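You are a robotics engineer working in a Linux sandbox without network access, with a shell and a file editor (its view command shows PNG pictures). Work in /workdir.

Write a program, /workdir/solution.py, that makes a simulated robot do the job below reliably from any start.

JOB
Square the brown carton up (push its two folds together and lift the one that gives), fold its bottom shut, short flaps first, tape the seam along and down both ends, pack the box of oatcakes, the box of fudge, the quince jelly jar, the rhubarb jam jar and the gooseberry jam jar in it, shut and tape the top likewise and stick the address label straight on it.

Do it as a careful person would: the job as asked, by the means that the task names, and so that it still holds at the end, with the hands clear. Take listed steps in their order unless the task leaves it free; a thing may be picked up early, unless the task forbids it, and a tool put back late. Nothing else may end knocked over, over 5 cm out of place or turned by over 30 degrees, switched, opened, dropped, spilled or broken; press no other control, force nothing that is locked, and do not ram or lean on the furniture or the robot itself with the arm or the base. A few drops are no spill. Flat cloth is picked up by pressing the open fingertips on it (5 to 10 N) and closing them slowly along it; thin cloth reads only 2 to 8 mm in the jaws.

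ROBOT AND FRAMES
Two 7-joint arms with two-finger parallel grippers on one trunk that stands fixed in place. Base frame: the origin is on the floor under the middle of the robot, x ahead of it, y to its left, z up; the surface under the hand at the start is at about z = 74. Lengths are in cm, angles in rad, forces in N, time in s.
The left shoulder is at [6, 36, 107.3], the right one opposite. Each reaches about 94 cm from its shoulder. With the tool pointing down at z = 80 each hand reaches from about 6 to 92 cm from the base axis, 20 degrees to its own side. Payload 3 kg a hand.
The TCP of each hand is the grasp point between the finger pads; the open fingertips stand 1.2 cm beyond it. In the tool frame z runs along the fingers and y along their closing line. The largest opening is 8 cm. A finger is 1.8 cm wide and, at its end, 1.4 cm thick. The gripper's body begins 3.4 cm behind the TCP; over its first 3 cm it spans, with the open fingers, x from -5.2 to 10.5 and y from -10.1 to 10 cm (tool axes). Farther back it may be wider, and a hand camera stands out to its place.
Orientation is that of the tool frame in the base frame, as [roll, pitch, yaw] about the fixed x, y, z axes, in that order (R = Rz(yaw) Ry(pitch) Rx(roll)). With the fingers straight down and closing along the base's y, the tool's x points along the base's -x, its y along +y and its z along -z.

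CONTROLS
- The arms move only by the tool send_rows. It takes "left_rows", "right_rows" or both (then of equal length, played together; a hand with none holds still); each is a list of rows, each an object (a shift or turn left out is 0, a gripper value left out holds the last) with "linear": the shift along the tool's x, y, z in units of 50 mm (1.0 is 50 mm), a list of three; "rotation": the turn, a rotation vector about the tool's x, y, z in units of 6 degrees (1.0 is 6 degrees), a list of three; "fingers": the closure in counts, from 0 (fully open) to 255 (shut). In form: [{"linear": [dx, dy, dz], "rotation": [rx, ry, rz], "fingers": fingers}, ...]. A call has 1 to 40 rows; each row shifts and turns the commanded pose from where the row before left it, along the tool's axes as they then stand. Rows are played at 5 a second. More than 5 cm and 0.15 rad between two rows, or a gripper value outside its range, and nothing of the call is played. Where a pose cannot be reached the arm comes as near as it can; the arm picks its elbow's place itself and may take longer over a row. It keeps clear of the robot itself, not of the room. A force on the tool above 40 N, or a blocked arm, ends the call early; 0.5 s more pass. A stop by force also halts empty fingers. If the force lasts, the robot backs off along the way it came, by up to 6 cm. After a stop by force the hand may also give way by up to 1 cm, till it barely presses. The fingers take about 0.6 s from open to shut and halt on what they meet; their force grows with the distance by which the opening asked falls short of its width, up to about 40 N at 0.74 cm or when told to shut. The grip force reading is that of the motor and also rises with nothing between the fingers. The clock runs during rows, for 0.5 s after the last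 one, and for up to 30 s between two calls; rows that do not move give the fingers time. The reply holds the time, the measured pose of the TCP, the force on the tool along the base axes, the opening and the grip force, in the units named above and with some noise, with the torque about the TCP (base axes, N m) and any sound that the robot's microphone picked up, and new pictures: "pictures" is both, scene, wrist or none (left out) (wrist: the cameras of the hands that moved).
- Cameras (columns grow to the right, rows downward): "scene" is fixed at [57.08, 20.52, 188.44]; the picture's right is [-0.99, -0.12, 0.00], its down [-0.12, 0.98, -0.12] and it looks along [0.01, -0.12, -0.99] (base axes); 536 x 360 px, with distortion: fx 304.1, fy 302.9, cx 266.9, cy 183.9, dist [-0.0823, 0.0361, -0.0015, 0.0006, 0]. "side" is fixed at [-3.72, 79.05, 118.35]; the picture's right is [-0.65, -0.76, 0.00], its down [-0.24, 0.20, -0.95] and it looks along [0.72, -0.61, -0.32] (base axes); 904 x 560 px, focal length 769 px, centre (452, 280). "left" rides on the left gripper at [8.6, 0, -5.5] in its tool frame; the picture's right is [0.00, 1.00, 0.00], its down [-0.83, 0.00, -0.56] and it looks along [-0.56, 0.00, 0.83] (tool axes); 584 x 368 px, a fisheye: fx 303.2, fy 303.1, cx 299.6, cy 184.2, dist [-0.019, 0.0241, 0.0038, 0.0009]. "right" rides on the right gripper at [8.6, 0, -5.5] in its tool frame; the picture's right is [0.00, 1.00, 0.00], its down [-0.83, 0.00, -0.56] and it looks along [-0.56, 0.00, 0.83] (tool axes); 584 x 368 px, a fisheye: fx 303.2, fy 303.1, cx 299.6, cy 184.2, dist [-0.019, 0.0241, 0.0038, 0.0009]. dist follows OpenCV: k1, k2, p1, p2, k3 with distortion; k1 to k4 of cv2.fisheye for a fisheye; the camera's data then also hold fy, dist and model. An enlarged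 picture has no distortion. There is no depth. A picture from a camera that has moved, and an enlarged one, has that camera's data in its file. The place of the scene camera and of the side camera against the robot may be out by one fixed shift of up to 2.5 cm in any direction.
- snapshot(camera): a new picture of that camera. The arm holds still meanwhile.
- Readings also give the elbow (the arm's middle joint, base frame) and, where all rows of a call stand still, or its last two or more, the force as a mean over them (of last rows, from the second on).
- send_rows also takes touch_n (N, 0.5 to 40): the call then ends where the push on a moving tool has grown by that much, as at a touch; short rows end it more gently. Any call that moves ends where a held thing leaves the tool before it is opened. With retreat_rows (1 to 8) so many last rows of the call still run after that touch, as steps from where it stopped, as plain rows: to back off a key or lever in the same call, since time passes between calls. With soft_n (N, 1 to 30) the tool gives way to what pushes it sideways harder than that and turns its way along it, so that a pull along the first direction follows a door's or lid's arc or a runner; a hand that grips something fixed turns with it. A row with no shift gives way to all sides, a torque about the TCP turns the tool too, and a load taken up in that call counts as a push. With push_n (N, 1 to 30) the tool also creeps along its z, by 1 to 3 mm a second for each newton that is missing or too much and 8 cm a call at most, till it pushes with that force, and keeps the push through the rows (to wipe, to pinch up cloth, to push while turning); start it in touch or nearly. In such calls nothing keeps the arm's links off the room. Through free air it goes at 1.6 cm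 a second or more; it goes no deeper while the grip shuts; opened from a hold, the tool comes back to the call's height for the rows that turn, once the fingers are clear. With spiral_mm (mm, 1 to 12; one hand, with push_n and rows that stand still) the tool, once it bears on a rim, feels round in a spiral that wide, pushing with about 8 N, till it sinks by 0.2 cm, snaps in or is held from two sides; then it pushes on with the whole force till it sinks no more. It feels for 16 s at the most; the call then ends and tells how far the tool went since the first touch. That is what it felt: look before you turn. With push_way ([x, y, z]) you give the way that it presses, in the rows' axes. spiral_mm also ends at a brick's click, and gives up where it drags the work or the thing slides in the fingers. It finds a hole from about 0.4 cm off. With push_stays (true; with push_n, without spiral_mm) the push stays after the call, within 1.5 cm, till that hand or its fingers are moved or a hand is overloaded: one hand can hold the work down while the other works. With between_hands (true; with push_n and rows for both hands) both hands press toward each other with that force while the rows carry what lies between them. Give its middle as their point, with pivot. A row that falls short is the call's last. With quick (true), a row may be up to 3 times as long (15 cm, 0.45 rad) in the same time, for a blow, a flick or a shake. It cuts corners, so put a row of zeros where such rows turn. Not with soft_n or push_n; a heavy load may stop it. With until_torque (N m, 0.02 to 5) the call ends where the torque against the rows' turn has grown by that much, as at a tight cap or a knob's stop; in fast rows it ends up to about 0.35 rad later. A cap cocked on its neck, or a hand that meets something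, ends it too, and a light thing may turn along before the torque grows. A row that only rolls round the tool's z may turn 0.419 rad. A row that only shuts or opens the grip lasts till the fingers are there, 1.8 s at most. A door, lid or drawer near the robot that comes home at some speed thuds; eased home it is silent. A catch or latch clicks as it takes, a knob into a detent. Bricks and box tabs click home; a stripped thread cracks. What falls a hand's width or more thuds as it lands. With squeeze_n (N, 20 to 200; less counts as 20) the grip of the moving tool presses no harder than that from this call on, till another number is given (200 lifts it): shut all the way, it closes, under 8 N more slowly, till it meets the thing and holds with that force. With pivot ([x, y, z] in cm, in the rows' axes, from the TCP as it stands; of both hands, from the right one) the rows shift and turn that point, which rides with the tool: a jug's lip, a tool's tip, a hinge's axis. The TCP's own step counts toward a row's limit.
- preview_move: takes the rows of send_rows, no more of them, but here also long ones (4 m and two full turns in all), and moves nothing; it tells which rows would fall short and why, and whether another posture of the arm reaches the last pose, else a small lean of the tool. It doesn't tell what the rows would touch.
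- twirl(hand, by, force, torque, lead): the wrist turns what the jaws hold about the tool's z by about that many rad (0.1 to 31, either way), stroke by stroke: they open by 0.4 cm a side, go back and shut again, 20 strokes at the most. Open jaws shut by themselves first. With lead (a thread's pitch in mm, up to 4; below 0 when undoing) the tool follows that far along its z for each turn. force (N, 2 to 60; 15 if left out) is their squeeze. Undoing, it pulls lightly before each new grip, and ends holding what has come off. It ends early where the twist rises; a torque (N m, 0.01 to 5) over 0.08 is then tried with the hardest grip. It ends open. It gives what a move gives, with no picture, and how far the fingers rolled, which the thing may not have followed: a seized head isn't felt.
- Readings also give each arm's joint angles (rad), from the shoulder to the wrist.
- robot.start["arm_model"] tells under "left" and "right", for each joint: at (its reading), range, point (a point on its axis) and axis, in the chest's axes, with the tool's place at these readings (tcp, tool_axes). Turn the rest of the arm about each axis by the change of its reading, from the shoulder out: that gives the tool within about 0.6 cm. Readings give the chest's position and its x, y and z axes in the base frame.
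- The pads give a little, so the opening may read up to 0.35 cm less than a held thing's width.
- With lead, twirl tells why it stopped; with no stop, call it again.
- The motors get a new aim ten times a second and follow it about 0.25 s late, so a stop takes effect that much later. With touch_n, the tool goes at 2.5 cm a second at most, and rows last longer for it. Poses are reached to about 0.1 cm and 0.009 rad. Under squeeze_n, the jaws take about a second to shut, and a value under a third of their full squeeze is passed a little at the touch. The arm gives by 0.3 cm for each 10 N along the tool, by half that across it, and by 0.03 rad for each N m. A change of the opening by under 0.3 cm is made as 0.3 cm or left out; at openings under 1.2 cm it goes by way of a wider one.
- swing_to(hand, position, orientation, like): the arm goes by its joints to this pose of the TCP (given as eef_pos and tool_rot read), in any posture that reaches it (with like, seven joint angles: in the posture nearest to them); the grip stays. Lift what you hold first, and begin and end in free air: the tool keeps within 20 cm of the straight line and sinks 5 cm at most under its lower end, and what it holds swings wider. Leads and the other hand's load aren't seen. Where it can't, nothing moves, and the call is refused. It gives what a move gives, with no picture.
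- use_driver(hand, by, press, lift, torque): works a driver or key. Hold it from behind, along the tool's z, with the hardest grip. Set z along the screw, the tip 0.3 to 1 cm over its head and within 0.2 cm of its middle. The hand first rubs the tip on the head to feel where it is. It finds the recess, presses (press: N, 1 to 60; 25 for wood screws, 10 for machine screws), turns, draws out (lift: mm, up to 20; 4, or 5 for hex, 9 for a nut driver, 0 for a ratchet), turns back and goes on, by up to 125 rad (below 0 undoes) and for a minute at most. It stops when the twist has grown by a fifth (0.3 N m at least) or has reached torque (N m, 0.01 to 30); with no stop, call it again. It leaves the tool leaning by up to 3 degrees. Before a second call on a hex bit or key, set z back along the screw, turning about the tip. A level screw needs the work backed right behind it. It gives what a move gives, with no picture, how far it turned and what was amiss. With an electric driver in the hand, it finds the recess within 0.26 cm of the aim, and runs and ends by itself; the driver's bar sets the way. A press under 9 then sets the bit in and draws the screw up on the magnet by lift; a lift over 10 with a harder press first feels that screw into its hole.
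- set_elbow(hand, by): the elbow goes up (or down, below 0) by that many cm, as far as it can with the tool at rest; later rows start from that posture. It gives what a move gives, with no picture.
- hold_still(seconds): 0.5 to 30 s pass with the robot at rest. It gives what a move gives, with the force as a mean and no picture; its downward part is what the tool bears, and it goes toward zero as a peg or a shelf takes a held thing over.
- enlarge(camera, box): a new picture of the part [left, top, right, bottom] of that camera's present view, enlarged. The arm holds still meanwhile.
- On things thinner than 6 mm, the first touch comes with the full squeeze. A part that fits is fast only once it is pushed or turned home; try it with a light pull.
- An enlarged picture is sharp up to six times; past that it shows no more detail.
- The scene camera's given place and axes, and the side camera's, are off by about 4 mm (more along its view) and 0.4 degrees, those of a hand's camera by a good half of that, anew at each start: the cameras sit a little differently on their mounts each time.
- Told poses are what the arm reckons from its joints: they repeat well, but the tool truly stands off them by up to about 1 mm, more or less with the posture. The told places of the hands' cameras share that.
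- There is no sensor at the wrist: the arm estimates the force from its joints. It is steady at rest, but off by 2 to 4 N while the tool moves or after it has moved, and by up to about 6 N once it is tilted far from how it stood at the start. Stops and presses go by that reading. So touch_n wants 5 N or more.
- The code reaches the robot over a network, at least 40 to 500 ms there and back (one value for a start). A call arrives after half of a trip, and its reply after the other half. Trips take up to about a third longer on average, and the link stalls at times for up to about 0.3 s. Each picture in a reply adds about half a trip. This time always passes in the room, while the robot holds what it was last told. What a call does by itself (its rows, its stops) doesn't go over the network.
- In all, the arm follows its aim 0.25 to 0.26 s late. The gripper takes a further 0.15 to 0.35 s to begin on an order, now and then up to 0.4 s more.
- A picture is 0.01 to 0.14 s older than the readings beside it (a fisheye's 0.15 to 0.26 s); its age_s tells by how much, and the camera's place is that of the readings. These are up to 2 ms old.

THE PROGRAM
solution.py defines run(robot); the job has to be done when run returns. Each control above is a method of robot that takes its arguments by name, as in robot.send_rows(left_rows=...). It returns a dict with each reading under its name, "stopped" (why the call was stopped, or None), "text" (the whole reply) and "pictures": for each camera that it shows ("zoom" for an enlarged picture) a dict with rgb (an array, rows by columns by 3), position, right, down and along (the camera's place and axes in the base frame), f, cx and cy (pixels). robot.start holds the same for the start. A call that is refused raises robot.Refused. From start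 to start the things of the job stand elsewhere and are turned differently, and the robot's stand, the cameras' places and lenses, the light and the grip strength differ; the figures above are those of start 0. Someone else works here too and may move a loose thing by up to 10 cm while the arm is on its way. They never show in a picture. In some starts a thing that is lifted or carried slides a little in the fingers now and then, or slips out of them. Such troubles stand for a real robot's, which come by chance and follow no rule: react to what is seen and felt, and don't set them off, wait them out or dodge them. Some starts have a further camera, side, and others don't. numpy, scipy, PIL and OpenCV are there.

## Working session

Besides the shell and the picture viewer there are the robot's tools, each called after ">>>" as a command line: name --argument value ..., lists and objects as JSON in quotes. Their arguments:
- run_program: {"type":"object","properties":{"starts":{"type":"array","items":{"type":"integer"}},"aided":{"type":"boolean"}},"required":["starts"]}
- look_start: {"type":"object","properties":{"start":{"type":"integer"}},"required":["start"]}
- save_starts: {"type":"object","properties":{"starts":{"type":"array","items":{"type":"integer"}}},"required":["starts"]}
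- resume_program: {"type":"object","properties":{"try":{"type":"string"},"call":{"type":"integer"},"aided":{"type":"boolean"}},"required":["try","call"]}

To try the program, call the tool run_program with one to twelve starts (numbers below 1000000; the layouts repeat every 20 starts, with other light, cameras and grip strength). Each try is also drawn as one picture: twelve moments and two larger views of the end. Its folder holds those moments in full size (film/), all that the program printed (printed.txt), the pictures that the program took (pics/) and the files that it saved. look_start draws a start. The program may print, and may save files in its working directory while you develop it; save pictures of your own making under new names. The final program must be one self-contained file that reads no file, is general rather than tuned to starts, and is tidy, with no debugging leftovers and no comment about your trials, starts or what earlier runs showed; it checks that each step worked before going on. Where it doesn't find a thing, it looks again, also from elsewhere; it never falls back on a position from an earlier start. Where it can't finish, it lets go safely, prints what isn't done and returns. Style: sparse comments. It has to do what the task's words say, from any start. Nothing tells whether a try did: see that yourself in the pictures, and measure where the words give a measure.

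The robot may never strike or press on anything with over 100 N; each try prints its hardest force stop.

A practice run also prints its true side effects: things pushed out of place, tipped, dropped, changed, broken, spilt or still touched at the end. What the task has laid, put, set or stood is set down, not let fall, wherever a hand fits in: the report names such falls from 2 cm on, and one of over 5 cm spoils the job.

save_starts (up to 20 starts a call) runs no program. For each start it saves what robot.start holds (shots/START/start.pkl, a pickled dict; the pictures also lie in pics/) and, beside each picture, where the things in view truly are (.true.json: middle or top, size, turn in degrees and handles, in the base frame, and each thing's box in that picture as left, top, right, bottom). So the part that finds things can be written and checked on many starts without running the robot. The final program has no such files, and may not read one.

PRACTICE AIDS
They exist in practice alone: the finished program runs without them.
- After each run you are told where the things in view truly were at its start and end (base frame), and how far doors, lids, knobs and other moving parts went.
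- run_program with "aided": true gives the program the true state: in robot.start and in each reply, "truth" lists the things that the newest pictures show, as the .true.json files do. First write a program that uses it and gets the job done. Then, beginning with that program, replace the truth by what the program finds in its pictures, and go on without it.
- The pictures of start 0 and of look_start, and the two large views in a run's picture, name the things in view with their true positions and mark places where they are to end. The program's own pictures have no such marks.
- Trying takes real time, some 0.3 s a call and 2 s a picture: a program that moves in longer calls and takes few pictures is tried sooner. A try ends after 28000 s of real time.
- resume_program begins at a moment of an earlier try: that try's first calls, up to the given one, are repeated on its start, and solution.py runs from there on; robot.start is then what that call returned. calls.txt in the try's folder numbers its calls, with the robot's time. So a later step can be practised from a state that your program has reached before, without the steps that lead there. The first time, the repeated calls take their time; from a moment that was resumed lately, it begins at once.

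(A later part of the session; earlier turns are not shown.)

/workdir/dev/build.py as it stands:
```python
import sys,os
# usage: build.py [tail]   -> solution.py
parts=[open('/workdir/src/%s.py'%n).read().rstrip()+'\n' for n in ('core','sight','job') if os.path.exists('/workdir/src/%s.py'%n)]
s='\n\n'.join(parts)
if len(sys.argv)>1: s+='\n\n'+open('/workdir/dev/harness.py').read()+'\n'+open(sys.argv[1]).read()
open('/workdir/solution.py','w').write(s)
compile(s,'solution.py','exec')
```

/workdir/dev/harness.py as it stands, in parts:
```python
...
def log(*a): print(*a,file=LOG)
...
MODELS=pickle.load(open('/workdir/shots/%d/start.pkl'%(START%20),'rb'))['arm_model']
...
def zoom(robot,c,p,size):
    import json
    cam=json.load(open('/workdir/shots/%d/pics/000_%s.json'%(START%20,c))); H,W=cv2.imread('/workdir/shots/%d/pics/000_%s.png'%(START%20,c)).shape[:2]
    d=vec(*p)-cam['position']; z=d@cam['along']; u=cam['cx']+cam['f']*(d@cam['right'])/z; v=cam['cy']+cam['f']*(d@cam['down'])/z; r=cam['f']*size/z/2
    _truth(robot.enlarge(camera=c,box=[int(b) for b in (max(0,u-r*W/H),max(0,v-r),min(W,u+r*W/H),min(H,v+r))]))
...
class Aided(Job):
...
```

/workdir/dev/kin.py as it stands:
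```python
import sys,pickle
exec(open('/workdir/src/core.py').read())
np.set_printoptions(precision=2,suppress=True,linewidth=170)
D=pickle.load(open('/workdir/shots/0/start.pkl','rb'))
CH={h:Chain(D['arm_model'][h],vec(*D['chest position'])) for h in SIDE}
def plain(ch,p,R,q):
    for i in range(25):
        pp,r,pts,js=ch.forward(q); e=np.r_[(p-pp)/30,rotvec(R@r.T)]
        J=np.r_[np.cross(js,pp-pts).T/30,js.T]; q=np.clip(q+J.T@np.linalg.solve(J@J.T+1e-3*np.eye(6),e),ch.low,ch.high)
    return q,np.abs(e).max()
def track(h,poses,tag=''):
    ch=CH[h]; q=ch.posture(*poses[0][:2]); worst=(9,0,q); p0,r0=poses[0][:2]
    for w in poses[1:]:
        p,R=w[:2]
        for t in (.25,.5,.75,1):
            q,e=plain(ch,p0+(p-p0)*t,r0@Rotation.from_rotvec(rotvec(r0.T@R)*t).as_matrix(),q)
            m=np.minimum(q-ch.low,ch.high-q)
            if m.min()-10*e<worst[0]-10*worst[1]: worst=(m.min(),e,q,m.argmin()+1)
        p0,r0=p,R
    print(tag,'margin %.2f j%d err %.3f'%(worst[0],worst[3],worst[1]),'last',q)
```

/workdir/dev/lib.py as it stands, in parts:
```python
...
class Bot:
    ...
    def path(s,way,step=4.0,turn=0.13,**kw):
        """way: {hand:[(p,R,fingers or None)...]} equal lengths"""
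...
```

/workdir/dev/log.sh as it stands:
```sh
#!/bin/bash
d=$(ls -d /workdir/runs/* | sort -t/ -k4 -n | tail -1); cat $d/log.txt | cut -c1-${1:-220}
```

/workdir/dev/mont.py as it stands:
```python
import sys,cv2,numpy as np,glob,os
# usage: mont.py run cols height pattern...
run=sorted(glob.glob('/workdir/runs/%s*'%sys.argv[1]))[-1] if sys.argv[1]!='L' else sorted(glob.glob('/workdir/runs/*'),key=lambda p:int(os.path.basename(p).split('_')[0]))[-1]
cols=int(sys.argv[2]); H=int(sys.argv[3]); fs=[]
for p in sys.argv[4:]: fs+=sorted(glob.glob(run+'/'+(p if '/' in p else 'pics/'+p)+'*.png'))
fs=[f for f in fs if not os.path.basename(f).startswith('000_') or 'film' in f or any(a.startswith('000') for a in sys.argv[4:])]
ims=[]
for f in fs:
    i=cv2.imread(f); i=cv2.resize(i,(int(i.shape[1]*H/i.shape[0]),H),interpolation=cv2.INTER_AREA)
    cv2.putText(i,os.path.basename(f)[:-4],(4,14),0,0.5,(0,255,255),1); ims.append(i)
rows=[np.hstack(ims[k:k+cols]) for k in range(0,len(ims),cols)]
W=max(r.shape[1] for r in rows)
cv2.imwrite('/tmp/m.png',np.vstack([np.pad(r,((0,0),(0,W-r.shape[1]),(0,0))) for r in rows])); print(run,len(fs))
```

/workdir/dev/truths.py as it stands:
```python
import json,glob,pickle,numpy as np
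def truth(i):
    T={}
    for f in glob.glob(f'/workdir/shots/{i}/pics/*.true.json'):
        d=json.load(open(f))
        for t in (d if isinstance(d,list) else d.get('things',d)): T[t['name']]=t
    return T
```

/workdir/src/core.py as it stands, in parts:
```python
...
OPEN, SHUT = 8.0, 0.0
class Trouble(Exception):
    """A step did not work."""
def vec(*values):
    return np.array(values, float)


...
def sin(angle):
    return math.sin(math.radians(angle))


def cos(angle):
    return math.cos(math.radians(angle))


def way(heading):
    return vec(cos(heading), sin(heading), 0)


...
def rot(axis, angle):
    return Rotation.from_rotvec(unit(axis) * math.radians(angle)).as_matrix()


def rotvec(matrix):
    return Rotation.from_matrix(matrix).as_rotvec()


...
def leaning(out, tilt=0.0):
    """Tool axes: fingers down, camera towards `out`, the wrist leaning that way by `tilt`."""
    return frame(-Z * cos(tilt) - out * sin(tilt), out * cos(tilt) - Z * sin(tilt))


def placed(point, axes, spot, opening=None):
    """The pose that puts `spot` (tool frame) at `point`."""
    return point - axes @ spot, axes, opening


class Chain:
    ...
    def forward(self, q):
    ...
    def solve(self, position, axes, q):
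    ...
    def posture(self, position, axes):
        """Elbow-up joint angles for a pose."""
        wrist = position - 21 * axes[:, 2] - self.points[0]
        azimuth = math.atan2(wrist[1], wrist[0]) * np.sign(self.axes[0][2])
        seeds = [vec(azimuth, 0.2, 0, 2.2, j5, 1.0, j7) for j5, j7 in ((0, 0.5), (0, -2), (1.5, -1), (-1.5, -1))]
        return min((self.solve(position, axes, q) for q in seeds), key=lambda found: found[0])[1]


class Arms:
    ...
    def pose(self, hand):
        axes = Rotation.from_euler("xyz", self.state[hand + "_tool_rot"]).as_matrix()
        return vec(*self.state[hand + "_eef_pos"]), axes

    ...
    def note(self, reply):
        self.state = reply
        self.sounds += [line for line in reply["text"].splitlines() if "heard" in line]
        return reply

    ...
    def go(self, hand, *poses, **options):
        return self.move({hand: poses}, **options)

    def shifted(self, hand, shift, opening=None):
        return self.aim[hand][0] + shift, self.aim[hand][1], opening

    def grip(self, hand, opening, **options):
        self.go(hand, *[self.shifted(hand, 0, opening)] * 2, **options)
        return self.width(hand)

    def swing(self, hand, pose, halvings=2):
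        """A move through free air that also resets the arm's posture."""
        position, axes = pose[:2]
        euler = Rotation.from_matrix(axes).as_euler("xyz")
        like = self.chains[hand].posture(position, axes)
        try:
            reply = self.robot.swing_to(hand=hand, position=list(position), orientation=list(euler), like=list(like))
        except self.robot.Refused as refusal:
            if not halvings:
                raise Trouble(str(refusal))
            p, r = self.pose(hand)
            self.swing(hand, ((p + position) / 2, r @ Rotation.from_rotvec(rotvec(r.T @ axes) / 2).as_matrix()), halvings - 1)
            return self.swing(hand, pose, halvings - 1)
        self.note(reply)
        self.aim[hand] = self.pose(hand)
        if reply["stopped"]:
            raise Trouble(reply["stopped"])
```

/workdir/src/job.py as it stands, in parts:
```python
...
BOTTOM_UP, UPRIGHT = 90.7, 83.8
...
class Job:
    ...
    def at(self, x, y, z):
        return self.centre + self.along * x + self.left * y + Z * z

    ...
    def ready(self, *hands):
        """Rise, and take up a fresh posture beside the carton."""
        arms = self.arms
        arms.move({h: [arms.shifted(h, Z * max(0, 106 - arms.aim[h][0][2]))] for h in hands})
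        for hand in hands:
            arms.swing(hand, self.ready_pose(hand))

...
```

View /tmp/m.png

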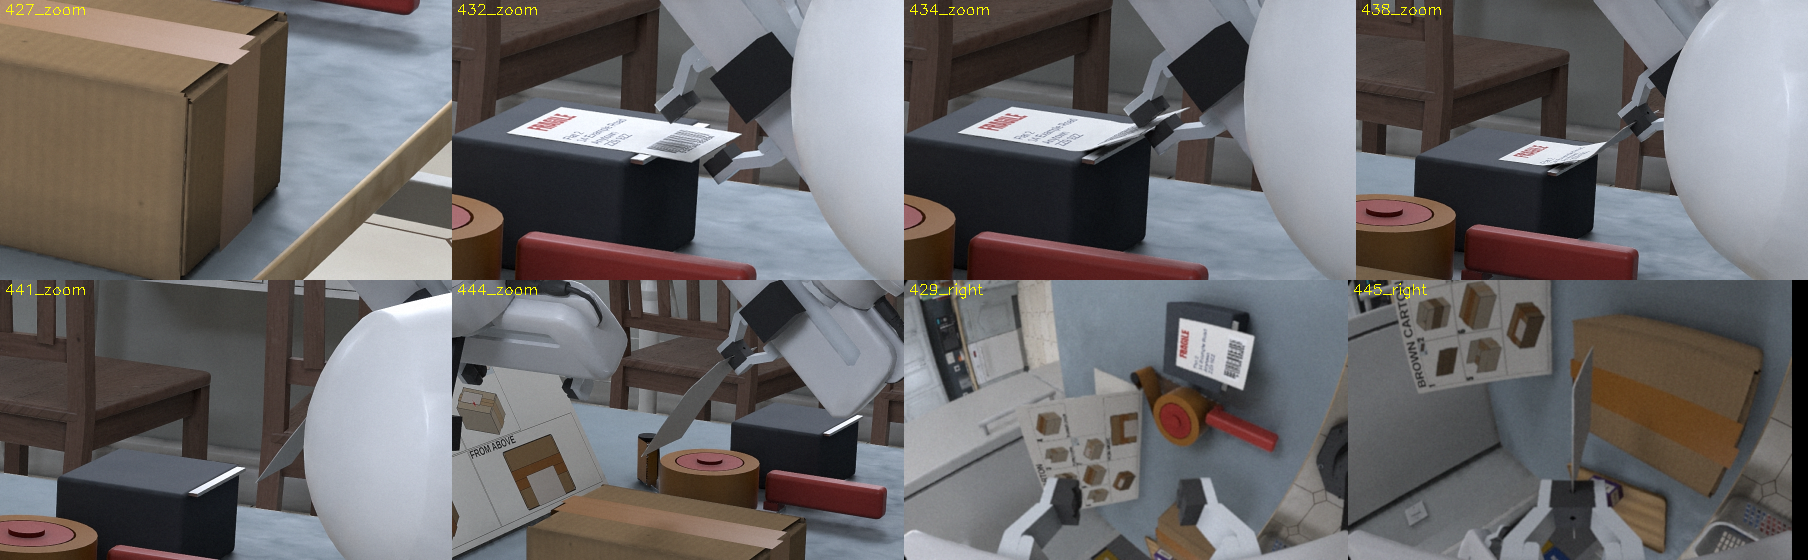

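```bash
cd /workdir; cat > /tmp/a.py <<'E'
exec(open('/workdir/dev/kin.py').read())
sys.path.insert(0,'/workdir/dev')
from truths import truth
TIP=vec(0,0,1.2)
def hand(p,u,pitch,s): 
    left=np.cross(Z,u); return placed(p,rot(left,pitch-90)@leaning(left*s),TIP)
ch=CH['right']
for i in (19,14,1,12,10,18,4):
    t=truth(i)['address label']; u=way(t['yaw']+90); P=vec(*t['centre'])-u*4.5
    for pitch in (45,55,65):
      for s in (-1,):
        p,R,_=hand(P,u,pitch,s); q=ch.posture(p,R); e=np.linalg.norm(ch.forward(q)[0]-p); m=np.minimum(q-ch.low,ch.high-q)
        p2,R2,_=hand(P-u*3+Z*12,u,pitch,s); q2=ch.posture(p2,R2); m2=np.minimum(q2-ch.low,ch.high-q2)
        print(i,np.round(P[:2]),pitch,s,'e%.1f m%.2f'%(e,m.min()),q,' up e%.1f m%.2f'%(np.linalg.norm(ch.forward(q2)[0]-p2),m2.min()),q2)
E
python3 /tmp/a.py
```

```text
19 [ 42. -43.] 45 -1 e0.0 m0.05 [ 1.81  1.25 -1.14  2.96  2.81  0.92 -3.06]  up e0.0 m0.03 [ 0.36 -0.7  -1.05  3.01 -2.45  0.22  0.17]
19 [ 42. -43.] 55 -1 e0.0 m0.20 [-2.    0.82  1.28  2.84 -2.52  0.55  0.05]  up e5.3 m0.00 [-0.77 -0.44  0.14  3.04 -1.26 -0.36 -0.74]
19 [ 42. -43.] 65 -1 e0.0 m0.30 [-1.71  0.43  1.18  2.73 -2.3   0.24  0.18]  up e2.6 m0.00 [ 0.29 -0.72 -0.89  3.04 -1.24  0.38 -0.88]
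14 [ 44. -44.] 45 -1 e0.0 m0.13 [-2.12  1.19  1.14  2.78 -2.73  0.58 -0.28]  up e0.7 m0.00 [-1.08 -0.91  1.17  3.04  2.15  0.74 -3.28]
14 [ 44. -44.] 55 -1 e0.0 m0.30 [-1.97  0.92  1.21  2.74 -2.45  0.48 -0.21]  up e0.0 m0.01 [-0.49 -0.27 -0.19  3.03 -1.24 -0.34 -0.95]
14 [ 44. -44.] 65 -1 e0.0 m0.39 [-1.64  0.5   1.07  2.65 -2.21  0.19 -0.09]  up e0.0 m0.03 [-0.43 -0.46  0.4   3.01  1.01  0.22 -2.56]
1 [ 45. -38.] 45 -1 e0.0 m0.12 [ 1.92  1.31 -1.12  2.84  2.74  0.75 -2.84]  up e0.0 m0.09 [ 0.43 -0.52 -0.73  2.95 -2.39  0.27  0.55]
1 [ 45. -38.] 55 -1 e0.0 m0.28 [-1.6   0.53  1.27  2.75 -2.5   0.5   0.52]  up e0.0 m0.15 [-0.02 -0.37 -0.31  2.89 -2.02  0.    0.26]
1 [ 45. -38.] 65 -1 e0.0 m0.39 [-1.13  0.27  0.86  2.64 -2.3   0.17  0.53]  up e0.0 m0.03 [ 0.37 -0.53 -0.68  3.   -1.17  0.28 -0.63]
12 [ 47. -43.] 45 -1 e0.0 m0.38 [-2.03  1.26  1.08  2.64 -2.48  0.38 -0.76]  up e0.0 m0.03 [-1.17 -0.65  0.99  2.94  1.92  0.84 -3.62]
12 [ 47. -43.] 55 -1 e0.0 m0.00 [-0.99  0.43  0.5   2.87 -0.48 -0.57 -1.97]  up e0.0 m0.13 [ 0.15 -0.36 -0.27  2.9   1.38  0.15 -3.34]
12 [ 47. -43.] 65 -1 e0.0 m0.22 [-0.62  0.29  0.13  2.78 -0.87 -0.36 -1.49]  up e0.0 m0.11 [-0.11 -0.36 -0.05  2.93  0.78  0.25 -2.76]
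10 [ 51. -48.] 45 -1 e0.0 m0.24 [-1.95  1.19  1.16  2.58 -2.62  0.54 -0.25]  up e0.0 m0.30 [ 0.87 -0.89 -1.58  2.74 -2.22  0.35 -0.36]
10 [ 51. -48.] 55 -1 e0.0 m0.52 [-1.77  0.88  1.13  2.52 -2.34  0.4  -0.2 ]  up e0.0 m0.24 [-0.48 -0.07 -0.15  2.78 -1.29 -0.34 -0.82]
10 [ 51. -48.] 65 -1 e0.0 m0.24 [-0.39  0.32 -0.07  2.7  -0.61 -0.34 -1.36]  up e0.0 m0.21 [-0.28 -0.21  0.09  2.83  0.72  0.12 -2.41]
18 [ 59. -57.] 45 -1 e0.0 m0.27 [-1.39  0.83  0.68  2.32 -0.99 -0.3  -1.8 ]  up e0.0 m0.10 [-1.37  0.49  0.62  2.14 -2.03 -0.47 -0.56]
18 [ 59. -57.] 55 -1 e0.0 m0.54 [-1.45  0.81  0.78  2.27 -1.2  -0.03 -1.57]  up e0.0 m0.30 [-0.58  0.08  0.15  2.41  1.18  0.41 -3.34]
18 [ 59. -57.] 65 -1 e0.0 m0.66 [-1.3   0.64  0.74  2.32 -0.65  0.08 -1.93]  up e0.0 m0.63 [-0.55  0.08  0.12  2.41  0.73  0.41 -2.93]
4 [ 62. -35.] 45 -1 e0.0 m0.31 [-1.19  0.86  1.04  2.31 -2.55  0.55  0.32]  up e0.0 m0.07 [ 0.07  0.15 -0.03  2.71  0.08 -0.5  -1.6 ]
4 [ 62. -35.] 55 -1 e0.0 m0.63 [-0.88  0.62  0.75  2.22 -2.23  0.27  0.27]  up e0.0 m0.48 [-0.28  0.11  0.08  2.42 -1.63 -0.09 -0.1 ]
4 [ 62. -35.] 65 -1 e0.0 m0.58 [-0.35  0.48  0.19  2.24 -1.48  0.01 -0.28]  up e0.0 m0.46 [ 0.    0.03  0.    2.58 -0.08  0.09 -1.47]
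```

```bash
cd /workdir && python3 - <<'E'
s=open('src/core.py').read()
s=s.replace('''    def swing(self, hand, pose, halvings=2):
        """A move through free air that also resets the arm's posture."""
        position, axes = pose[:2]
        euler = Rotation.from_matrix(axes).as_euler("xyz")
        like = self.chains[hand].posture(position, axes)
''','''    def swing(self, hand, pose, goal=None, halvings=2):
        """A move through free air into a posture that suits `goal`, a pose that is to follow."""
        position, axes = pose[:2]
        euler = Rotation.from_matrix(axes).as_euler("xyz")
        like = self.chains[hand].posture(*(goal or pose)[:2])
        if goal:
            like = self.chains[hand].solve(position, axes, like)[1]
''')
s=s.replace("/ 2).as_matrix()), halvings - 1)","/ 2).as_matrix()), None, halvings - 1)").replace("return self.swing(hand, pose, halvings - 1)","return self.swing(hand, pose, goal, halvings - 1)")
open('src/core.py','w').write(s)
E
cat > /tmp/t.py <<'E'
def trial(robot):
    j=Aided(robot,MODELS); j.centre=vec(49.9,1.35,0); j.heading=0; a=j.arms
    C=vec(55.2,-48.4,81.5); u=way(-2); K=57
    def hand(p,u,pitch,w=None):
        left=np.cross(Z,u); return placed(p,rot(left,pitch-90)@leaning(-left),TIP,w)
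    def lab(): 
        t=NOW.get('address label'); log('   label',t and (t['centre'],t['yaw'],t['tilt'],t['foot_top_z']),vec(*a.state['right_joint angles']))
    P=C-u*4.4
    a.swing('right',hand(P+u*2+Z*22,u,K),hand(P,u,K)); lab()
    a.go('right',hand(P-u*2.5+Z*5,u,K,3.6),hand(P-u*2.2-Z*.4,u,K,3.6)); a.go('right',hand(P-Z*.4,u,K,3.6),step=.7); lab()
    a.go('right',*[hand(P+Z*(-.4+1.2*t),u,K,3.6*(1-t)) for t in np.linspace(0,1,9)[1:]]); a.grip('right',0); zoom(robot,'side',P,12); lab()
    a.go('right',hand(P+Z*5,u,K),hand(P+Z*14+u*3,u,K),step=1.2); lab()
    a.go('right',hand(P+u*5+Z*22,u,K)); 
    top=UPRIGHT+.35
    def lay(h,w=None,back=0): return hand(j.at(5.7-(10.1-.5*h-.013*h*h)-back,-3,top+h),j.along,K,w)
    a.swing('right',lay(14+6,back=-10),lay(1)); a.go('right',lay(10.5)); lab(); robot.snapshot(camera='right')
    for h in (8.5,6,3,.9):
        a.go('right',lay(h),step=.5); zoom(robot,'side',j.at(0,-3,87),14); lab()
    a.go('left',(j.at(3,10,96),leaning(j.left,30),0),(j.at(2,-2.5,top+4),leaning(j.left,30),0)); a.go('left',(j.at(2,-2.5,top+1.2),leaning(j.left,30),0),step=.5); lab()
    a.go('right',lay(1.4,1.5),step=.3);  zoom(robot,'side',j.at(-3,-3,86),12); lab()
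    a.go('right',lay(1.4,1.5,3),step=.3);  zoom(robot,'side',j.at(-3,-3,86),12); lab()
    a.go('right',lay(8,1.5,9)); a.go('left',a.shifted('left',Z*8+Y*8)); zoom(robot,'side',j.at(0,-3,85),14); lab()
E
python3 dev/build.py /tmp/t.py
```

```text
(no output)
```

>>> resume_program --try "runs/049_start10" --call 357 --aided true

```text
start 10: the program ran to its end; ended at 638 s after 21 calls; force stops 1, the hardest at 43 N; side effects: parcel label is still touched; picture: runs/051_start10/film.png
truly, at the start (base frame, cm): brown carton middle [50.5, -1.3, 74.2], turned -94.0 degrees; box of oatcakes middle [65.4, 41.2, 77.4], turned -73.0 degrees; brown carton inside top [46.3, -1.0, 81.3], turned -94.0 degrees; box of fudge middle [59.1, 31.9, 77.1], turned -73.0 degrees; quince jelly jar middle [46.0, 37.8, 77.5], turned -73.0 degrees; rhubarb jam jar middle [49.7, 29.5, 77.5], turned -73.0 degrees; gooseberry jam jar middle [54.6, 40.5, 77.5], turned -73.0 degrees; address label middle [55.2, -48.4, 81.5], turned -92.0 degrees; preserves tray middle [56.4, 36.4, 74.5], turned -73.0 degrees; brown carton left bottom flap middle [42.7, 2.3, 74.8], turned to 0.0 degrees (shut 90.0, open 0.0); brown carton front bottom flap middle [42.1, -0.7, 74.2], turned to 0.0 degrees (shut 90.0, open 0.0); brown carton back bottom flap middle [41.1, -14.6, 75.1], turned to 0.0 degrees (shut 90.0, open 0.0); brown carton left wall middle [50.7, 1.7, 74.8], turned to 2.0 degrees (shut 90.0, open 0.0); brown carton back wall middle [49.5, -15.2, 75.1], turned to 178.0 degrees (shut 90.0, open 0.0); brown carton right bottom flap middle [41.3, -17.7, 74.4], turned to -0.0 degrees (shut 90.0, open 0.0); brown carton left top flap middle [58.6, 1.1, 74.8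], turned to 0.0 degrees (shut 90.0, open 0.0)
truly, at the end (base frame, cm): brown carton middle [48.9, 8.4, 79.0], turned 1.0 degrees; box of fudge middle [59.1, 29.6, 77.1], turned -73.0 degrees; address label middle [50.6, -1.5, 84.9], turned -89.0 degrees; brown carton left top flap middle [42.7, 1.3, 83.4], turned to 89.7 degrees (shut 90.0, open 0.0); brown carton back top flap middle [49.7, -2.3, 83.8], turned to 89.9 degrees (shut 90.0, open 0.0); brown carton right top flap middle [56.0, 1.2, 83.4], turned to 89.7 degrees (shut 90.0, open 0.0); brown carton front top flap middle [49.0, 4.9, 83.8], turned to 89.7 degrees (shut 90.0, open 0.0); brown carton left wall middle [39.2, 1.1, 79.0], turned to 87.3 degrees (shut 90.0, open 0.0); brown carton back wall middle [49.8, -5.9, 79.0], turned to 92.7 degrees (shut 90.0, open 0.0); brown carton right wall middle [59.5, 1.4, 79.0], turned to 87.3 degrees (shut 90.0, open 0.0); brown carton front bottom flap middle [49.0, 4.9, 74.2], turned to 90.0 degrees (shut 90.0, open 0.0); carton leaflet middle [85.2, -13.0, 87.3], turned -92.0 degrees; red tape gun middle [58.2, -33.8, 76.9], turned 0.0 degrees; preserves tray middle [56.5, 36.3, 74.5], turned -73.0 degrees
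truly, parts that move: brown carton left bottom flap turns from 90 (shut) to 0 (open) degrees: 0 at the start, 0 to 89.7 on the way, 89.7 at the end; brown carton front bottom flap turns from 90 (shut) to 0 (open) degrees: 0 at the start, 0 to 90 on the way, 90 at the end; brown carton back bottom flap turns from 90 (shut) to 0 (open) degrees: 0 at the start, 0 to 0 on the way, 0 at the end; brown carton left wall turns from 90 (shut) to 0 (open) degrees: 2 at the start, 2 to 87.4 on the way, 87.3 at the end; brown carton back wall turns from 90 (shut) to 0 (open) degrees: 178 at the start, 92.6 to 178 on the way, 92.7 at the end; brown carton right bottom flap turns from 90 (shut) to 0 (open) degrees: -0 at the start, -0 to -0 on the way, -0 at the end; brown carton left top flap turns from 90 (shut) to 0 (open) degrees: 0 at the start, 0 to 89.7 on the way, 89.7 at the end; brown carton front top flap turns from 90 (shut) to 0 (open) degrees: 89.7 at the start, 89.7 to 89.7 on the way, 89.7 at the end
```

```bash
cd /workdir && dev/log.sh 220; python3 dev/mont.py L 4 280 '4[3-9]*zoom' '*right'
```

```text
trial:525 t=606 R[ 52.1 -48.3 104.4] F[ 1 -3 -1] w4.8 j6:0.04 q3=1.1 | [49.6, 8.5, 79.0] 0.0/90 bt=90 ft=90 lt=90 rt=90
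   label ([55.2, -48.4, 81.5], -92.0, 0, [81.4, 81.6]) [-1.59 -0.09  1.1   2.2  -2.48 -0.54  0.64]
trial:526 t=608 R[ 48.  -48.2  82.2] F[ 0  0 -1] w3.6 q3=1.1
trial:526 t=610 R[ 50.1 -48.3  82.1] F[ 0 -1  0] w3.6 q3=1.0
   label ([55.2, -48.4, 81.5], -92.0, 0, [81.4, 81.6]) [-1.63  0.73  1.04  2.48 -2.34  0.29 -0.08]
trial:527 t=613 R[ 50.5 -48.3  83.9] F[ 7 -1 14] w0.4 q3=1.1
trial:527 t=614
   label ([55.6, -48.4, 82.7], -92.0, 0, [81.5, 84.0]) [-1.67  0.7   1.09  2.49 -2.34  0.27 -0.06]
trial:528 t=617 R[ 53.2 -48.3  96.7] F[ 1 -2 -3] w0.0 q3=1.6
   label ([56.0, -48.3, 91.4], -92.0, 64, [86.4, 96.5]) [-2.13  0.33  1.64  2.63 -1.16  0.05 -0.96]
trial:529 t=618 R[ 55.2 -48.3 104.6] F[ 0 -1 -2] w0.0 q3=1.9
trial:532 t=623 R[ 70.1  -1.6 105.2] F[ 0 -3 -2] w0.0
trial:532 t=625 R[51.6 -1.6 95.6] F[ 1  0 -2] w0.0
   label ([54.1, -1.5, 90.3], -90.0, 68, [85.1, 95.4]) [ 0.67  0.13 -0.02  2.33 -1.04  0.39  0.  ]
trial:534 t=626 R[50.1 -1.6 93.6] F[ 2 -1  1] w0.0
   label ([53.5, -1.4, 88.7], -90.0, 56, [84.0, 93.4]) [ 0.68  0.14 -0.03  2.36 -1.13  0.37  0.1 ]
trial:534 t=629 R[48.3 -1.6 91.1] F[ 0  0 -1] w0.0
   label ([52.8, -1.4, 87.4], -90.0, 36, [84.0, 90.8]) [ 0.7   0.18 -0.03  2.38 -1.24  0.36  0.24]
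trial:534 t=631 R[46.5 -1.5 88.1] F[ 4 -1  1] w0.0 | [49.4, 8.5, 79.0] 0.0/90 bt=90 ft=90 lt=90 rt=90
   label ([51.5, -1.4, 85.9], -90.0, 6, [84.0, 87.8]) [ 0.73  0.23 -0.04  2.39 -1.38  0.35  0.41]
trial:534 t=633 R[45.5 -1.5 86.8] F[ 2 -4 16] w0.2 | [49.1, 8.5, 79.0] 0.0/90 bt=90 ft=90 lt=90 rt=90
   label ([50.8, -1.4, 85.2], -90.0, 2, [84.0, 86.4]) [ 0.75  0.24 -0.04  2.39 -1.49  0.36  0.54]
trial:535 t=637 L[52.4 -0.4 88.8] F[11 16 13] w1.2 R[45.  -1.8 86. ] F[-11 -15   0] w0.5 | [49.1, 8.3, 79.0] 0.0/90 bt=90 ft=90 lt=90 rt=90
trial:535 t=638 L[52.4 -0.3 87.2] F[1 2 1] w0.0 R[44.9 -1.7 86.2] F[-2 -3 11] w0.3 | [48.9, 8.4, 79.0] 1.0/90 bt=90 ft=90 lt=90 rt=90 stopped in row 6 (left hand): the force on the tool passed its limit at 43 N (the read
FAILED ft,30),0),(j.at(2,-2.5,top+4),leaning(j.left,30),0)); a.go('left',(j.at(2,-2.5,top+1.2),leaning(j.left,30),0),step=.5); lab()
                                                                                                 ~~~~^^^^^^^^^^^^^^^^^^^^^^^^^^^^^^^^^^^^^^^^^^^^^^^^^^^^^^^^^^^^
  File "solution.py", line 177, in go
    return self.move({hand: poses}, **options)
           ~~~~~~~~~^^^^^^^^^^^^^^^^^^^^^^^^^^
  File "solution.py", line 167, in move
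    raise Trouble(reply["stopped"])
<run_path>.Trouble: stopped in row 6 (left hand): the force on the tool passed its limit at 43 N (the readings are from after the stop) (hand on the other arm); the commanded pose is now the measured one

/workdir/runs/051_start10 6
```

View /tmp/m.png

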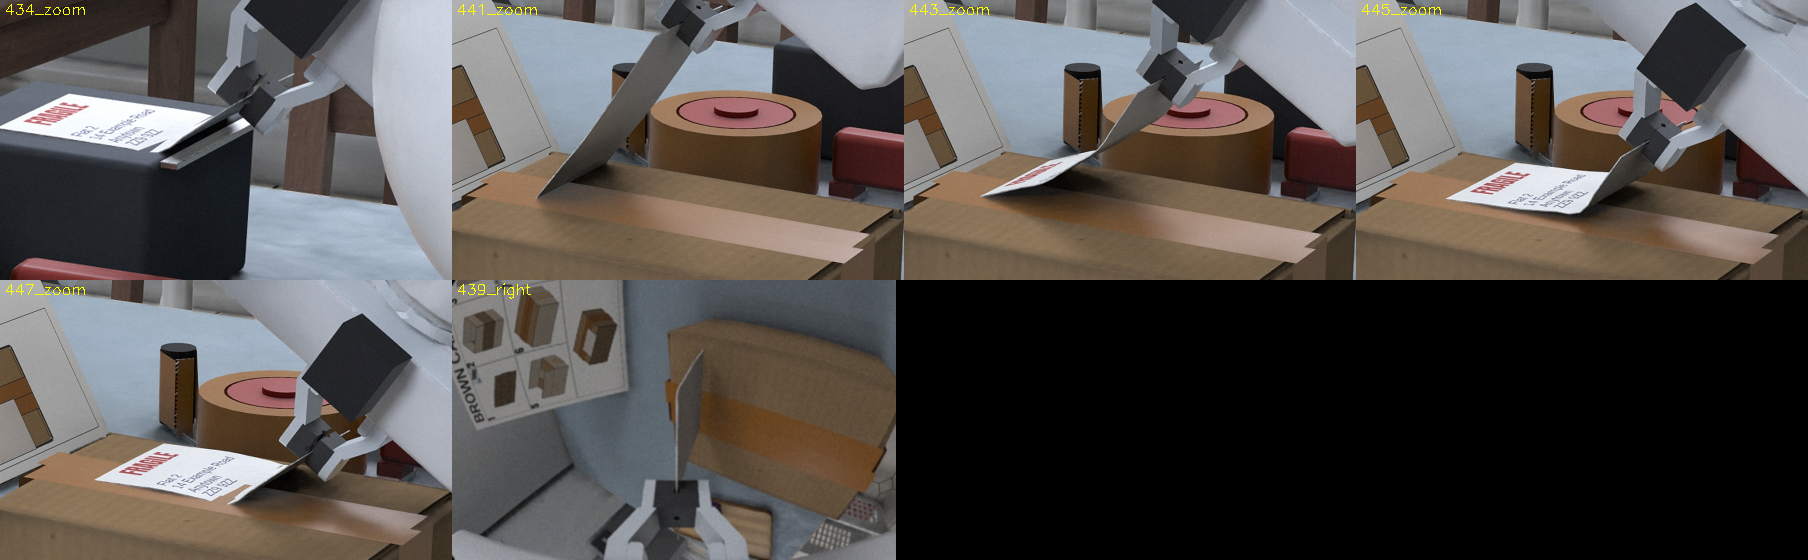

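```bash
cd /workdir; cat >> src/job.py <<'E'

    # The label. It bends at two lines, a third of its length apart.

    @staticmethod
    def pinch(point, along, pitch, opening=None):
        """Fingers slanting down along `along`, one above the other, their tips at `point`."""
        left = np.cross(Z, along)
        return placed(point, rot(left, pitch - 90) @ leaning(-left), TIP, opening)

    def take_label(self):
        arms = self.arms
        place, heading = self.see_label()
        along = way(heading)

        def hand(x, z, opening=None):
            return self.pinch(place + along * x + Z * z, along, 57, opening)
        arms.swing("right", hand(-2, 22), hand(-3.4, 0))
        arms.go("right", hand(-6, 5, 3.6), hand(-6, -0.3, 3.6))
        arms.go("right", hand(-3.4, -0.3, 3.6), step=0.7)
        arms.go("right", *[hand(-3.4 + 0.2 * t, -0.3 + 2.5 * t, 3.6 * (1 - t)) for t in np.linspace(0, 1, 9)[1:]])
        arms.grip("right", SHUT)
        arms.go("right", hand(-3, 6), hand(0, 14), step=1.2)
        arms.go("right", hand(2, 22))

    def stick_label(self):
        arms = self.arms
        top = UPRIGHT + 0.35

        def hand(angle, pitch, back=0, opening=None):
            bend = self.at(5.7 - 7.65 * cos(angle), -3, top + 7.65 * sin(angle))
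            return self.pinch(bend + (Z * sin(pitch) - self.along * cos(pitch)) * (2.3 + back), self.along, pitch, opening)
        high = hand(68, 57)
        arms.swing("right", (high[0] + Z * 12, high[1]), hand(0, 50))
        arms.go("right", (high[0] + Z * 2, *high[1:]))
        arms.go("right", *[hand(a, np.interp(a, [5, 68], [48, 57])) for a in np.linspace(68, 5, 10)], step=0.6)
        arms.go("right", hand(-4, 48), step=0.3, touch_n=7)
        self.probe()
        arms.go("right", *[arms.shifted("right", 0, 1.2)] * 3)
        self.probe()
        arms.go("right", arms.shifted("right", -self.along * 2.5 + Z * 0.3), step=0.4)
        self.probe()
        arms.go("right", arms.shifted("right", Z * 8 - self.along * 3))
        self.probe()
        axes = leaning(-self.left)
        arms.swing("right", (self.at(0, -3, 106), axes))
        arms.go("right", placed(self.at(0, -3, top + 3), axes, TIP, SHUT))
        for opening in (SHUT, 3.6, 7.6):
            for y in (-3, -5.4, -0.6):
                arms.go("right", *[placed(self.at(0, y, top + z), axes, TIP, opening) for z in (3, 3, 1, 0.3, -0.35, -0.35, 1, 3)], step=1.5)
            self.probe()
        arms.go("right", arms.shifted("right", Z * 15))
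E
cat > /tmp/t.py <<'E'
def trial(robot):
    j=Aided(robot,MODELS); j.centre=vec(49.9,1.35,0); j.heading=0; a=j.arms
    j.see_label=lambda:(vec(55.2,-48.4,81.5),-2)
    def lab(): 
        t=NOW.get('address label'); log('   label',t and (t['centre'],t['yaw'],t['tilt'],t['foot_top_z']))
    def probe(): zoom(robot,'side',j.at(-1,-3,85.5),12); lab()
    j.probe=probe
    j.take_label(); lab(); j.stick_label(); j.ready('right'); zoom(robot,'scene',j.at(0,0,84),24); lab()
E
python3 dev/build.py /tmp/t.py
```

```text
(no output)
```

>>> resume_program --try "runs/049_start10" --call 357 --aided true

```text
start 10: the program ran to its end; ended at 618 s after 10 calls; force stops 0; side effects: parcel label is still touched; picture: runs/052_start10/film.png
truly, at the start (base frame, cm): brown carton middle [50.5, -1.3, 74.2], turned -94.0 degrees; box of oatcakes middle [65.4, 41.2, 77.4], turned -73.0 degrees; brown carton inside top [46.3, -1.0, 81.3], turned -94.0 degrees; box of fudge middle [59.1, 31.9, 77.1], turned -73.0 degrees; quince jelly jar middle [46.0, 37.8, 77.5], turned -73.0 degrees; rhubarb jam jar middle [49.7, 29.5, 77.5], turned -73.0 degrees; gooseberry jam jar middle [54.6, 40.5, 77.5], turned -73.0 degrees; address label middle [55.2, -48.4, 81.5], turned -92.0 degrees; preserves tray middle [56.4, 36.4, 74.5], turned -73.0 degrees; brown carton left bottom flap middle [42.7, 2.3, 74.8], turned to 0.0 degrees (shut 90.0, open 0.0); brown carton front bottom flap middle [42.1, -0.7, 74.2], turned to 0.0 degrees (shut 90.0, open 0.0); brown carton back bottom flap middle [41.1, -14.6, 75.1], turned to 0.0 degrees (shut 90.0, open 0.0); brown carton left wall middle [50.7, 1.7, 74.8], turned to 2.0 degrees (shut 90.0, open 0.0);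 brown carton back wall middle [49.5, -15.2, 75.1], turned to 178.0 degrees (shut 90.0, open 0.0); brown carton right bottom flap middle [41.3, -17.7, 74.4], turned to -0.0 degrees (shut 90.0, open 0.0); brown carton left top flap middle [58.6, 1.1, 74.8], turned to 0.0 degrees (shut 90.0, open 0.0)
truly, at the end (base frame, cm): brown carton middle [49.6, 8.5, 79.0], turned 0.0 degrees; box of fudge middle [59.1, 29.6, 77.1], turned -73.0 degrees; gooseberry jam jar middle [44.1, 2.9, 77.8], turned -70.0 degrees; address label middle [59.0, -48.4, 99.8], turned -92.0 degrees; brown carton front top flap middle [49.6, 5.0, 83.8], turned to 89.7 degrees (shut 90.0, open 0.0); brown carton right top flap middle [56.6, 1.2, 83.4], turned to 89.7 degrees (shut 90.0, open 0.0); brown carton left top flap middle [43.4, 1.5, 83.4], turned to 89.7 degrees (shut 90.0, open 0.0); brown carton back top flap middle [50.3, -2.3, 83.8], turned to 89.8 degrees (shut 90.0, open 0.0); label feeder middle [57.7, -48.5, 77.7], turned -92.0 degrees; brown carton right wall middle [60.2, 1.4, 79.0], turned to 87.4 degrees (shut 90.0, open 0.0); brown carton front bottom flap middle [49.6, 5.0, 74.2], turned to 90.0 degrees (shut 90.0, open 0.0); brown carton left wall middle [39.8, 1.3, 79.0], turned to 87.3 degrees (shut 90.0, open 0.0); preserves tray middle [56.5, 36.3, 74.5], turned -73.0 degrees; red tape gun middle [58.2, -33.8, 76.9], turned 0.0 degrees; brown carton left bottom flap middle [43.4, 1.5, 74.5], turned to 89.7 degrees (shut 90.0, open 0.0); brown carton back wall middle [50.3, -5.8, 79.0], turned to 92.6 degrees (shut 90.0, open 0.0)
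truly, parts that move: brown carton left bottom flap turns from 90 (shut) to 0 (open) degrees: 0 at the start, 0 to 89.7 on the way, 89.7 at the end; brown carton front bottom flap turns from 90 (shut) to 0 (open) degrees: 0 at the start, 0 to 90 on the way, 90 at the end; brown carton back bottom flap turns from 90 (shut) to 0 (open) degrees: 0 at the start, 0 to 0 on the way, 0 at the end; brown carton left wall turns from 90 (shut) to 0 (open) degrees: 2 at the start, 2 to 87.3 on the way, 87.3 at the end; brown carton back wall turns from 90 (shut) to 0 (open) degrees: 178 at the start, 92.6 to 178 on the way, 92.6 at the end; brown carton right bottom flap turns from 90 (shut) to 0 (open) degrees: -0 at the start, -0 to -0 on the way, -0 at the end; brown carton left top flap turns from 90 (shut) to 0 (open) degrees: 0 at the start, 0 to 89.7 on the way, 89.7 at the end; brown carton front top flap turns from 90 (shut) to 0 (open) degrees: 89.7 at the start, 89.7 to 89.7 on the way, 89.7 at the end
```

```bash
cd /workdir && dev/log.sh 180 | grep -v "^stick_label:4[0-9][0-9] .*xx"; python3 dev/mont.py L 4 280 '4[3-9]*zoom'
```

```text
take_label:476 t=607 R[ 52.5 -48.3 104.5] F[ 1 -2 -1] w4.8 j6:0.02 q3=1.3 | [49.6, 8.5, 79.0] 0.0/90 bt=90 ft=90 lt=90 rt=90
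take_label:477 t=609 R[ 48.5 -48.2  82.3] F[ 0 -2  0] w3.6
take_label:478 t=610 R[ 51.1 -48.3  82.3] F[-3 -2 -1] w3.6
take_label:479 t=612 R[ 51.4 -48.3  84.7] F[ 1 -1 -3] w0.0
take_label:480 t=613
take_label:481 t=616 R[ 54.6 -48.4  96.6] F[-1 -1 -3] w0.0
take_label:482 t=617 R[ 56.6 -48.4 104.5] F[ 0 -2 -2] w0.0 j6:0.05
   label ([59.1, -48.4, 99.9], -92.0, 63, [94.9, 104.9])
FAILED tion.py", line 199, in swing
    self.swing(hand, ((p + position) / 2, r @ Rotation.from_rotvec(rotvec(r.T @ axes) / 2).as_matrix()), None, halvings - 1)
    ~~~~~~~~~~^^^^^^^^^^^^^^^^^^^^^^^^^^^^^^^^^^^^^^^^^^^^^^^^^^^^^^^^^^^^^^^^^^^^^^^^^^^^^^^^^^^^^^^^^^^^^^^^^^^^^^^^^^^^^^
  File "solution.py", line 199, in swing
    self.swing(hand, ((p + position) / 2, r @ Rotation.from_rotvec(rotvec(r.T @ axes) / 2).as_matrix()), None, halvings - 1)
    ~~~~~~~~~~^^^^^^^^^^^^^^^^^^^^^^^^^^^^^^^^^^^^^^^^^^^^^^^^^^^^^^^^^^^^^^^^^^^^^^^^^^^^^^^^^^^^^^^^^^^^^^^^^^^^^^^^^^^^^^
  File "solution.py", line 197, in swing
    raise Trouble(str(refusal))
<run_path>.Trouble: it found no way there; nothing moved
Traceback (most recent call last):
  File "/workdir/dev/mont.py", line 12, in <module>
    W=max(r.shape[1] for r in rows)
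ValueError: max() iterable argument is empty
```

View /tmp/m.png

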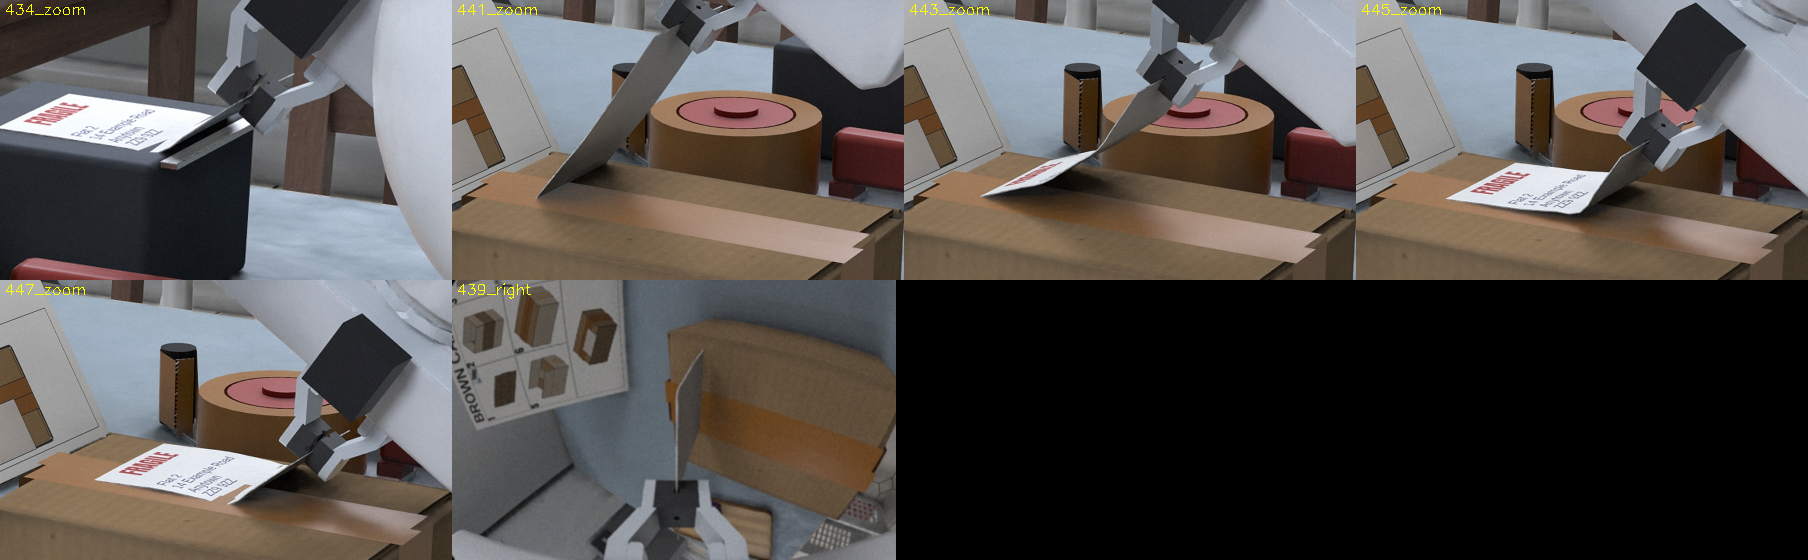

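```bash
cd /workdir && python3 - <<'E'
s=open('src/core.py').read()
a=s.index('    def swing(')
s=s[:a]+'''    def swing(self, hand, pose):
        """A move through free air that also resets the arm's posture; by rows where the arm finds no such way."""
        position, axes = pose[:2]
        target = {"position": list(position), "orientation": list(Rotation.from_matrix(axes).as_euler("xyz")),
                  "like": list(self.chains[hand].posture(position, axes))}
        for share in (0.25, 0.35, 0.5, 1):
            try:
                reply = self.note(self.robot.swing_to(hand=hand, **target))
            except self.robot.Refused:
                p, r = self.aim[hand]
                turn = Rotation.from_rotvec(rotvec(r.T @ axes) * share).as_matrix()
                self.go(hand, (p + (position - p) * share, r @ turn, None))
                continue
            self.aim[hand] = self.pose(hand)
            if reply["stopped"]:
                raise Trouble(reply["stopped"])
            return
'''
open('src/core.py','w').write(s)
s=open('src/job.py').read()
s=s.replace('''        def hand(x, z, opening=None):
            return self.pinch(place + along * x + Z * z, along, 57, opening)
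        arms.swing("right", hand(-2, 22), hand(-3.4, 0))
''','''        def hand(x, z, opening=None, pitch=57):
            return self.pinch(place + along * x + Z * z, along, pitch, opening)
        arms.swing("right", hand(0, 22, pitch=85))
''').replace('''        arms.go("right", hand(-3, 6), hand(0, 14), step=1.2)
        arms.go("right", hand(2, 22))''','''        arms.go("right", hand(-3, 6), hand(0, 14, pitch=70), step=1.2)
        arms.go("right", hand(2, 22, pitch=85))''').replace('''arms.swing("right", (high[0] + Z * 12, high[1]), hand(0, 50))''','''arms.swing("right", (high[0] + Z * 12, hand(68, 70)[1]))''')
open('src/job.py','w').write(s)
E
python3 dev/build.py /tmp/t.py; rm -f /tmp/m.png
```

```text
(no output)
```

>>> resume_program --try "runs/049_start10" --call 357 --aided true

```text
start 10: the program ran to its end; ended at 669 s after 36 calls; force stops 0; side effects: none; picture: runs/053_start10/film.png
truly, at the start (base frame, cm): brown carton middle [50.5, -1.3, 74.2], turned -94.0 degrees; box of oatcakes middle [65.4, 41.2, 77.4], turned -73.0 degrees; brown carton inside top [46.3, -1.0, 81.3], turned -94.0 degrees; box of fudge middle [59.1, 31.9, 77.1], turned -73.0 degrees; quince jelly jar middle [46.0, 37.8, 77.5], turned -73.0 degrees; rhubarb jam jar middle [49.7, 29.5, 77.5], turned -73.0 degrees; gooseberry jam jar middle [54.6, 40.5, 77.5], turned -73.0 degrees; address label middle [55.2, -48.4, 81.5], turned -92.0 degrees; preserves tray middle [56.4, 36.4, 74.5], turned -73.0 degrees; brown carton left bottom flap middle [42.7, 2.3, 74.8], turned to 0.0 degrees (shut 90.0, open 0.0); brown carton front bottom flap middle [42.1, -0.7, 74.2], turned to 0.0 degrees (shut 90.0, open 0.0); brown carton back bottom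 flap middle [41.1, -14.6, 75.1], turned to 0.0 degrees (shut 90.0, open 0.0); brown carton left wall middle [50.7, 1.7, 74.8], turned to 2.0 degrees (shut 90.0, open 0.0); brown carton back wall middle [49.5, -15.2, 75.1], turned to 178.0 degrees (shut 90.0, open 0.0); brown carton right bottom flap middle [41.3, -17.7, 74.4], turned to -0.0 degrees (shut 90.0, open 0.0); brown carton left top flap middle [58.6, 1.1, 74.8], turned to 0.0 degrees (shut 90.0, open 0.0)
truly, at the end (base frame, cm): brown carton middle [49.6, 8.4, 79.0], turned 0.0 degrees; box of fudge middle [59.1, 29.6, 77.1], turned -73.0 degrees; address label middle [49.6, -1.8, 84.0], turned -90.0 degrees; brown carton front top flap middle [49.5, 4.8, 83.8], turned to 89.7 degrees (shut 90.0, open 0.0); brown carton right top flap middle [56.4, 1.0, 83.4], turned to 89.7 degrees (shut 90.0, open 0.0); brown carton left top flap middle [43.2, 1.4, 83.4], turned to 89.7 degrees (shut 90.0, open 0.0); brown carton back top flap middle [50.1, -2.4, 83.8], turned to 89.8 degrees (shut 90.0, open 0.0); brown carton right wall middle [60.0, 1.1, 79.0], turned to 87.3 degrees (shut 90.0, open 0.0); brown carton front bottom flap middle [49.5, 4.8, 74.2], turned to 90.0 degrees (shut 90.0, open 0.0); brown carton left wall middle [39.6, 1.3, 79.0], turned to 87.3 degrees (shut 90.0, open 0.0); brown carton right bottom flap middle [56.4, 1.0, 74.5], turned to 89.7 degrees (shut 90.0, open 0.0); preserves tray middle [56.5, 36.3, 74.5], turned -73.0 degrees; brown carton back wall middle [50.1, -5.9, 79.0], turned to 92.7 degrees (shut 90.0, open 0.0); red tape gun middle [58.2, -33.8, 76.9], turned 0.0 degrees
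truly, parts that move: brown carton left bottom flap turns from 90 (shut) to 0 (open) degrees: 0 at the start, 0 to 89.7 on the way, 89.7 at the end; brown carton front bottom flap turns from 90 (shut) to 0 (open) degrees: 0 at the start, 0 to 90 on the way, 90 at the end; brown carton back bottom flap turns from 90 (shut) to 0 (open) degrees: 0 at the start, 0 to 0 on the way, 0 at the end; brown carton left wall turns from 90 (shut) to 0 (open) degrees: 2 at the start, 2 to 87.3 on the way, 87.3 at the end; brown carton back wall turns from 90 (shut) to 0 (open) degrees: 178 at the start, 92.6 to 178 on the way, 92.7 at the end; brown carton right bottom flap turns from 90 (shut) to 0 (open) degrees: -0 at the start, -0 to 89.7 on the way, 89.7 at the end; brown carton left top flap turns from 90 (shut) to 0 (open) degrees: 0 at the start, 0 to 89.7 on the way, 89.7 at the end; brown carton front top flap turns from 90 (shut) to 0 (open) degrees: 89.7 at the start, 89.7 to 89.7 on the way, 89.7 at the end
```

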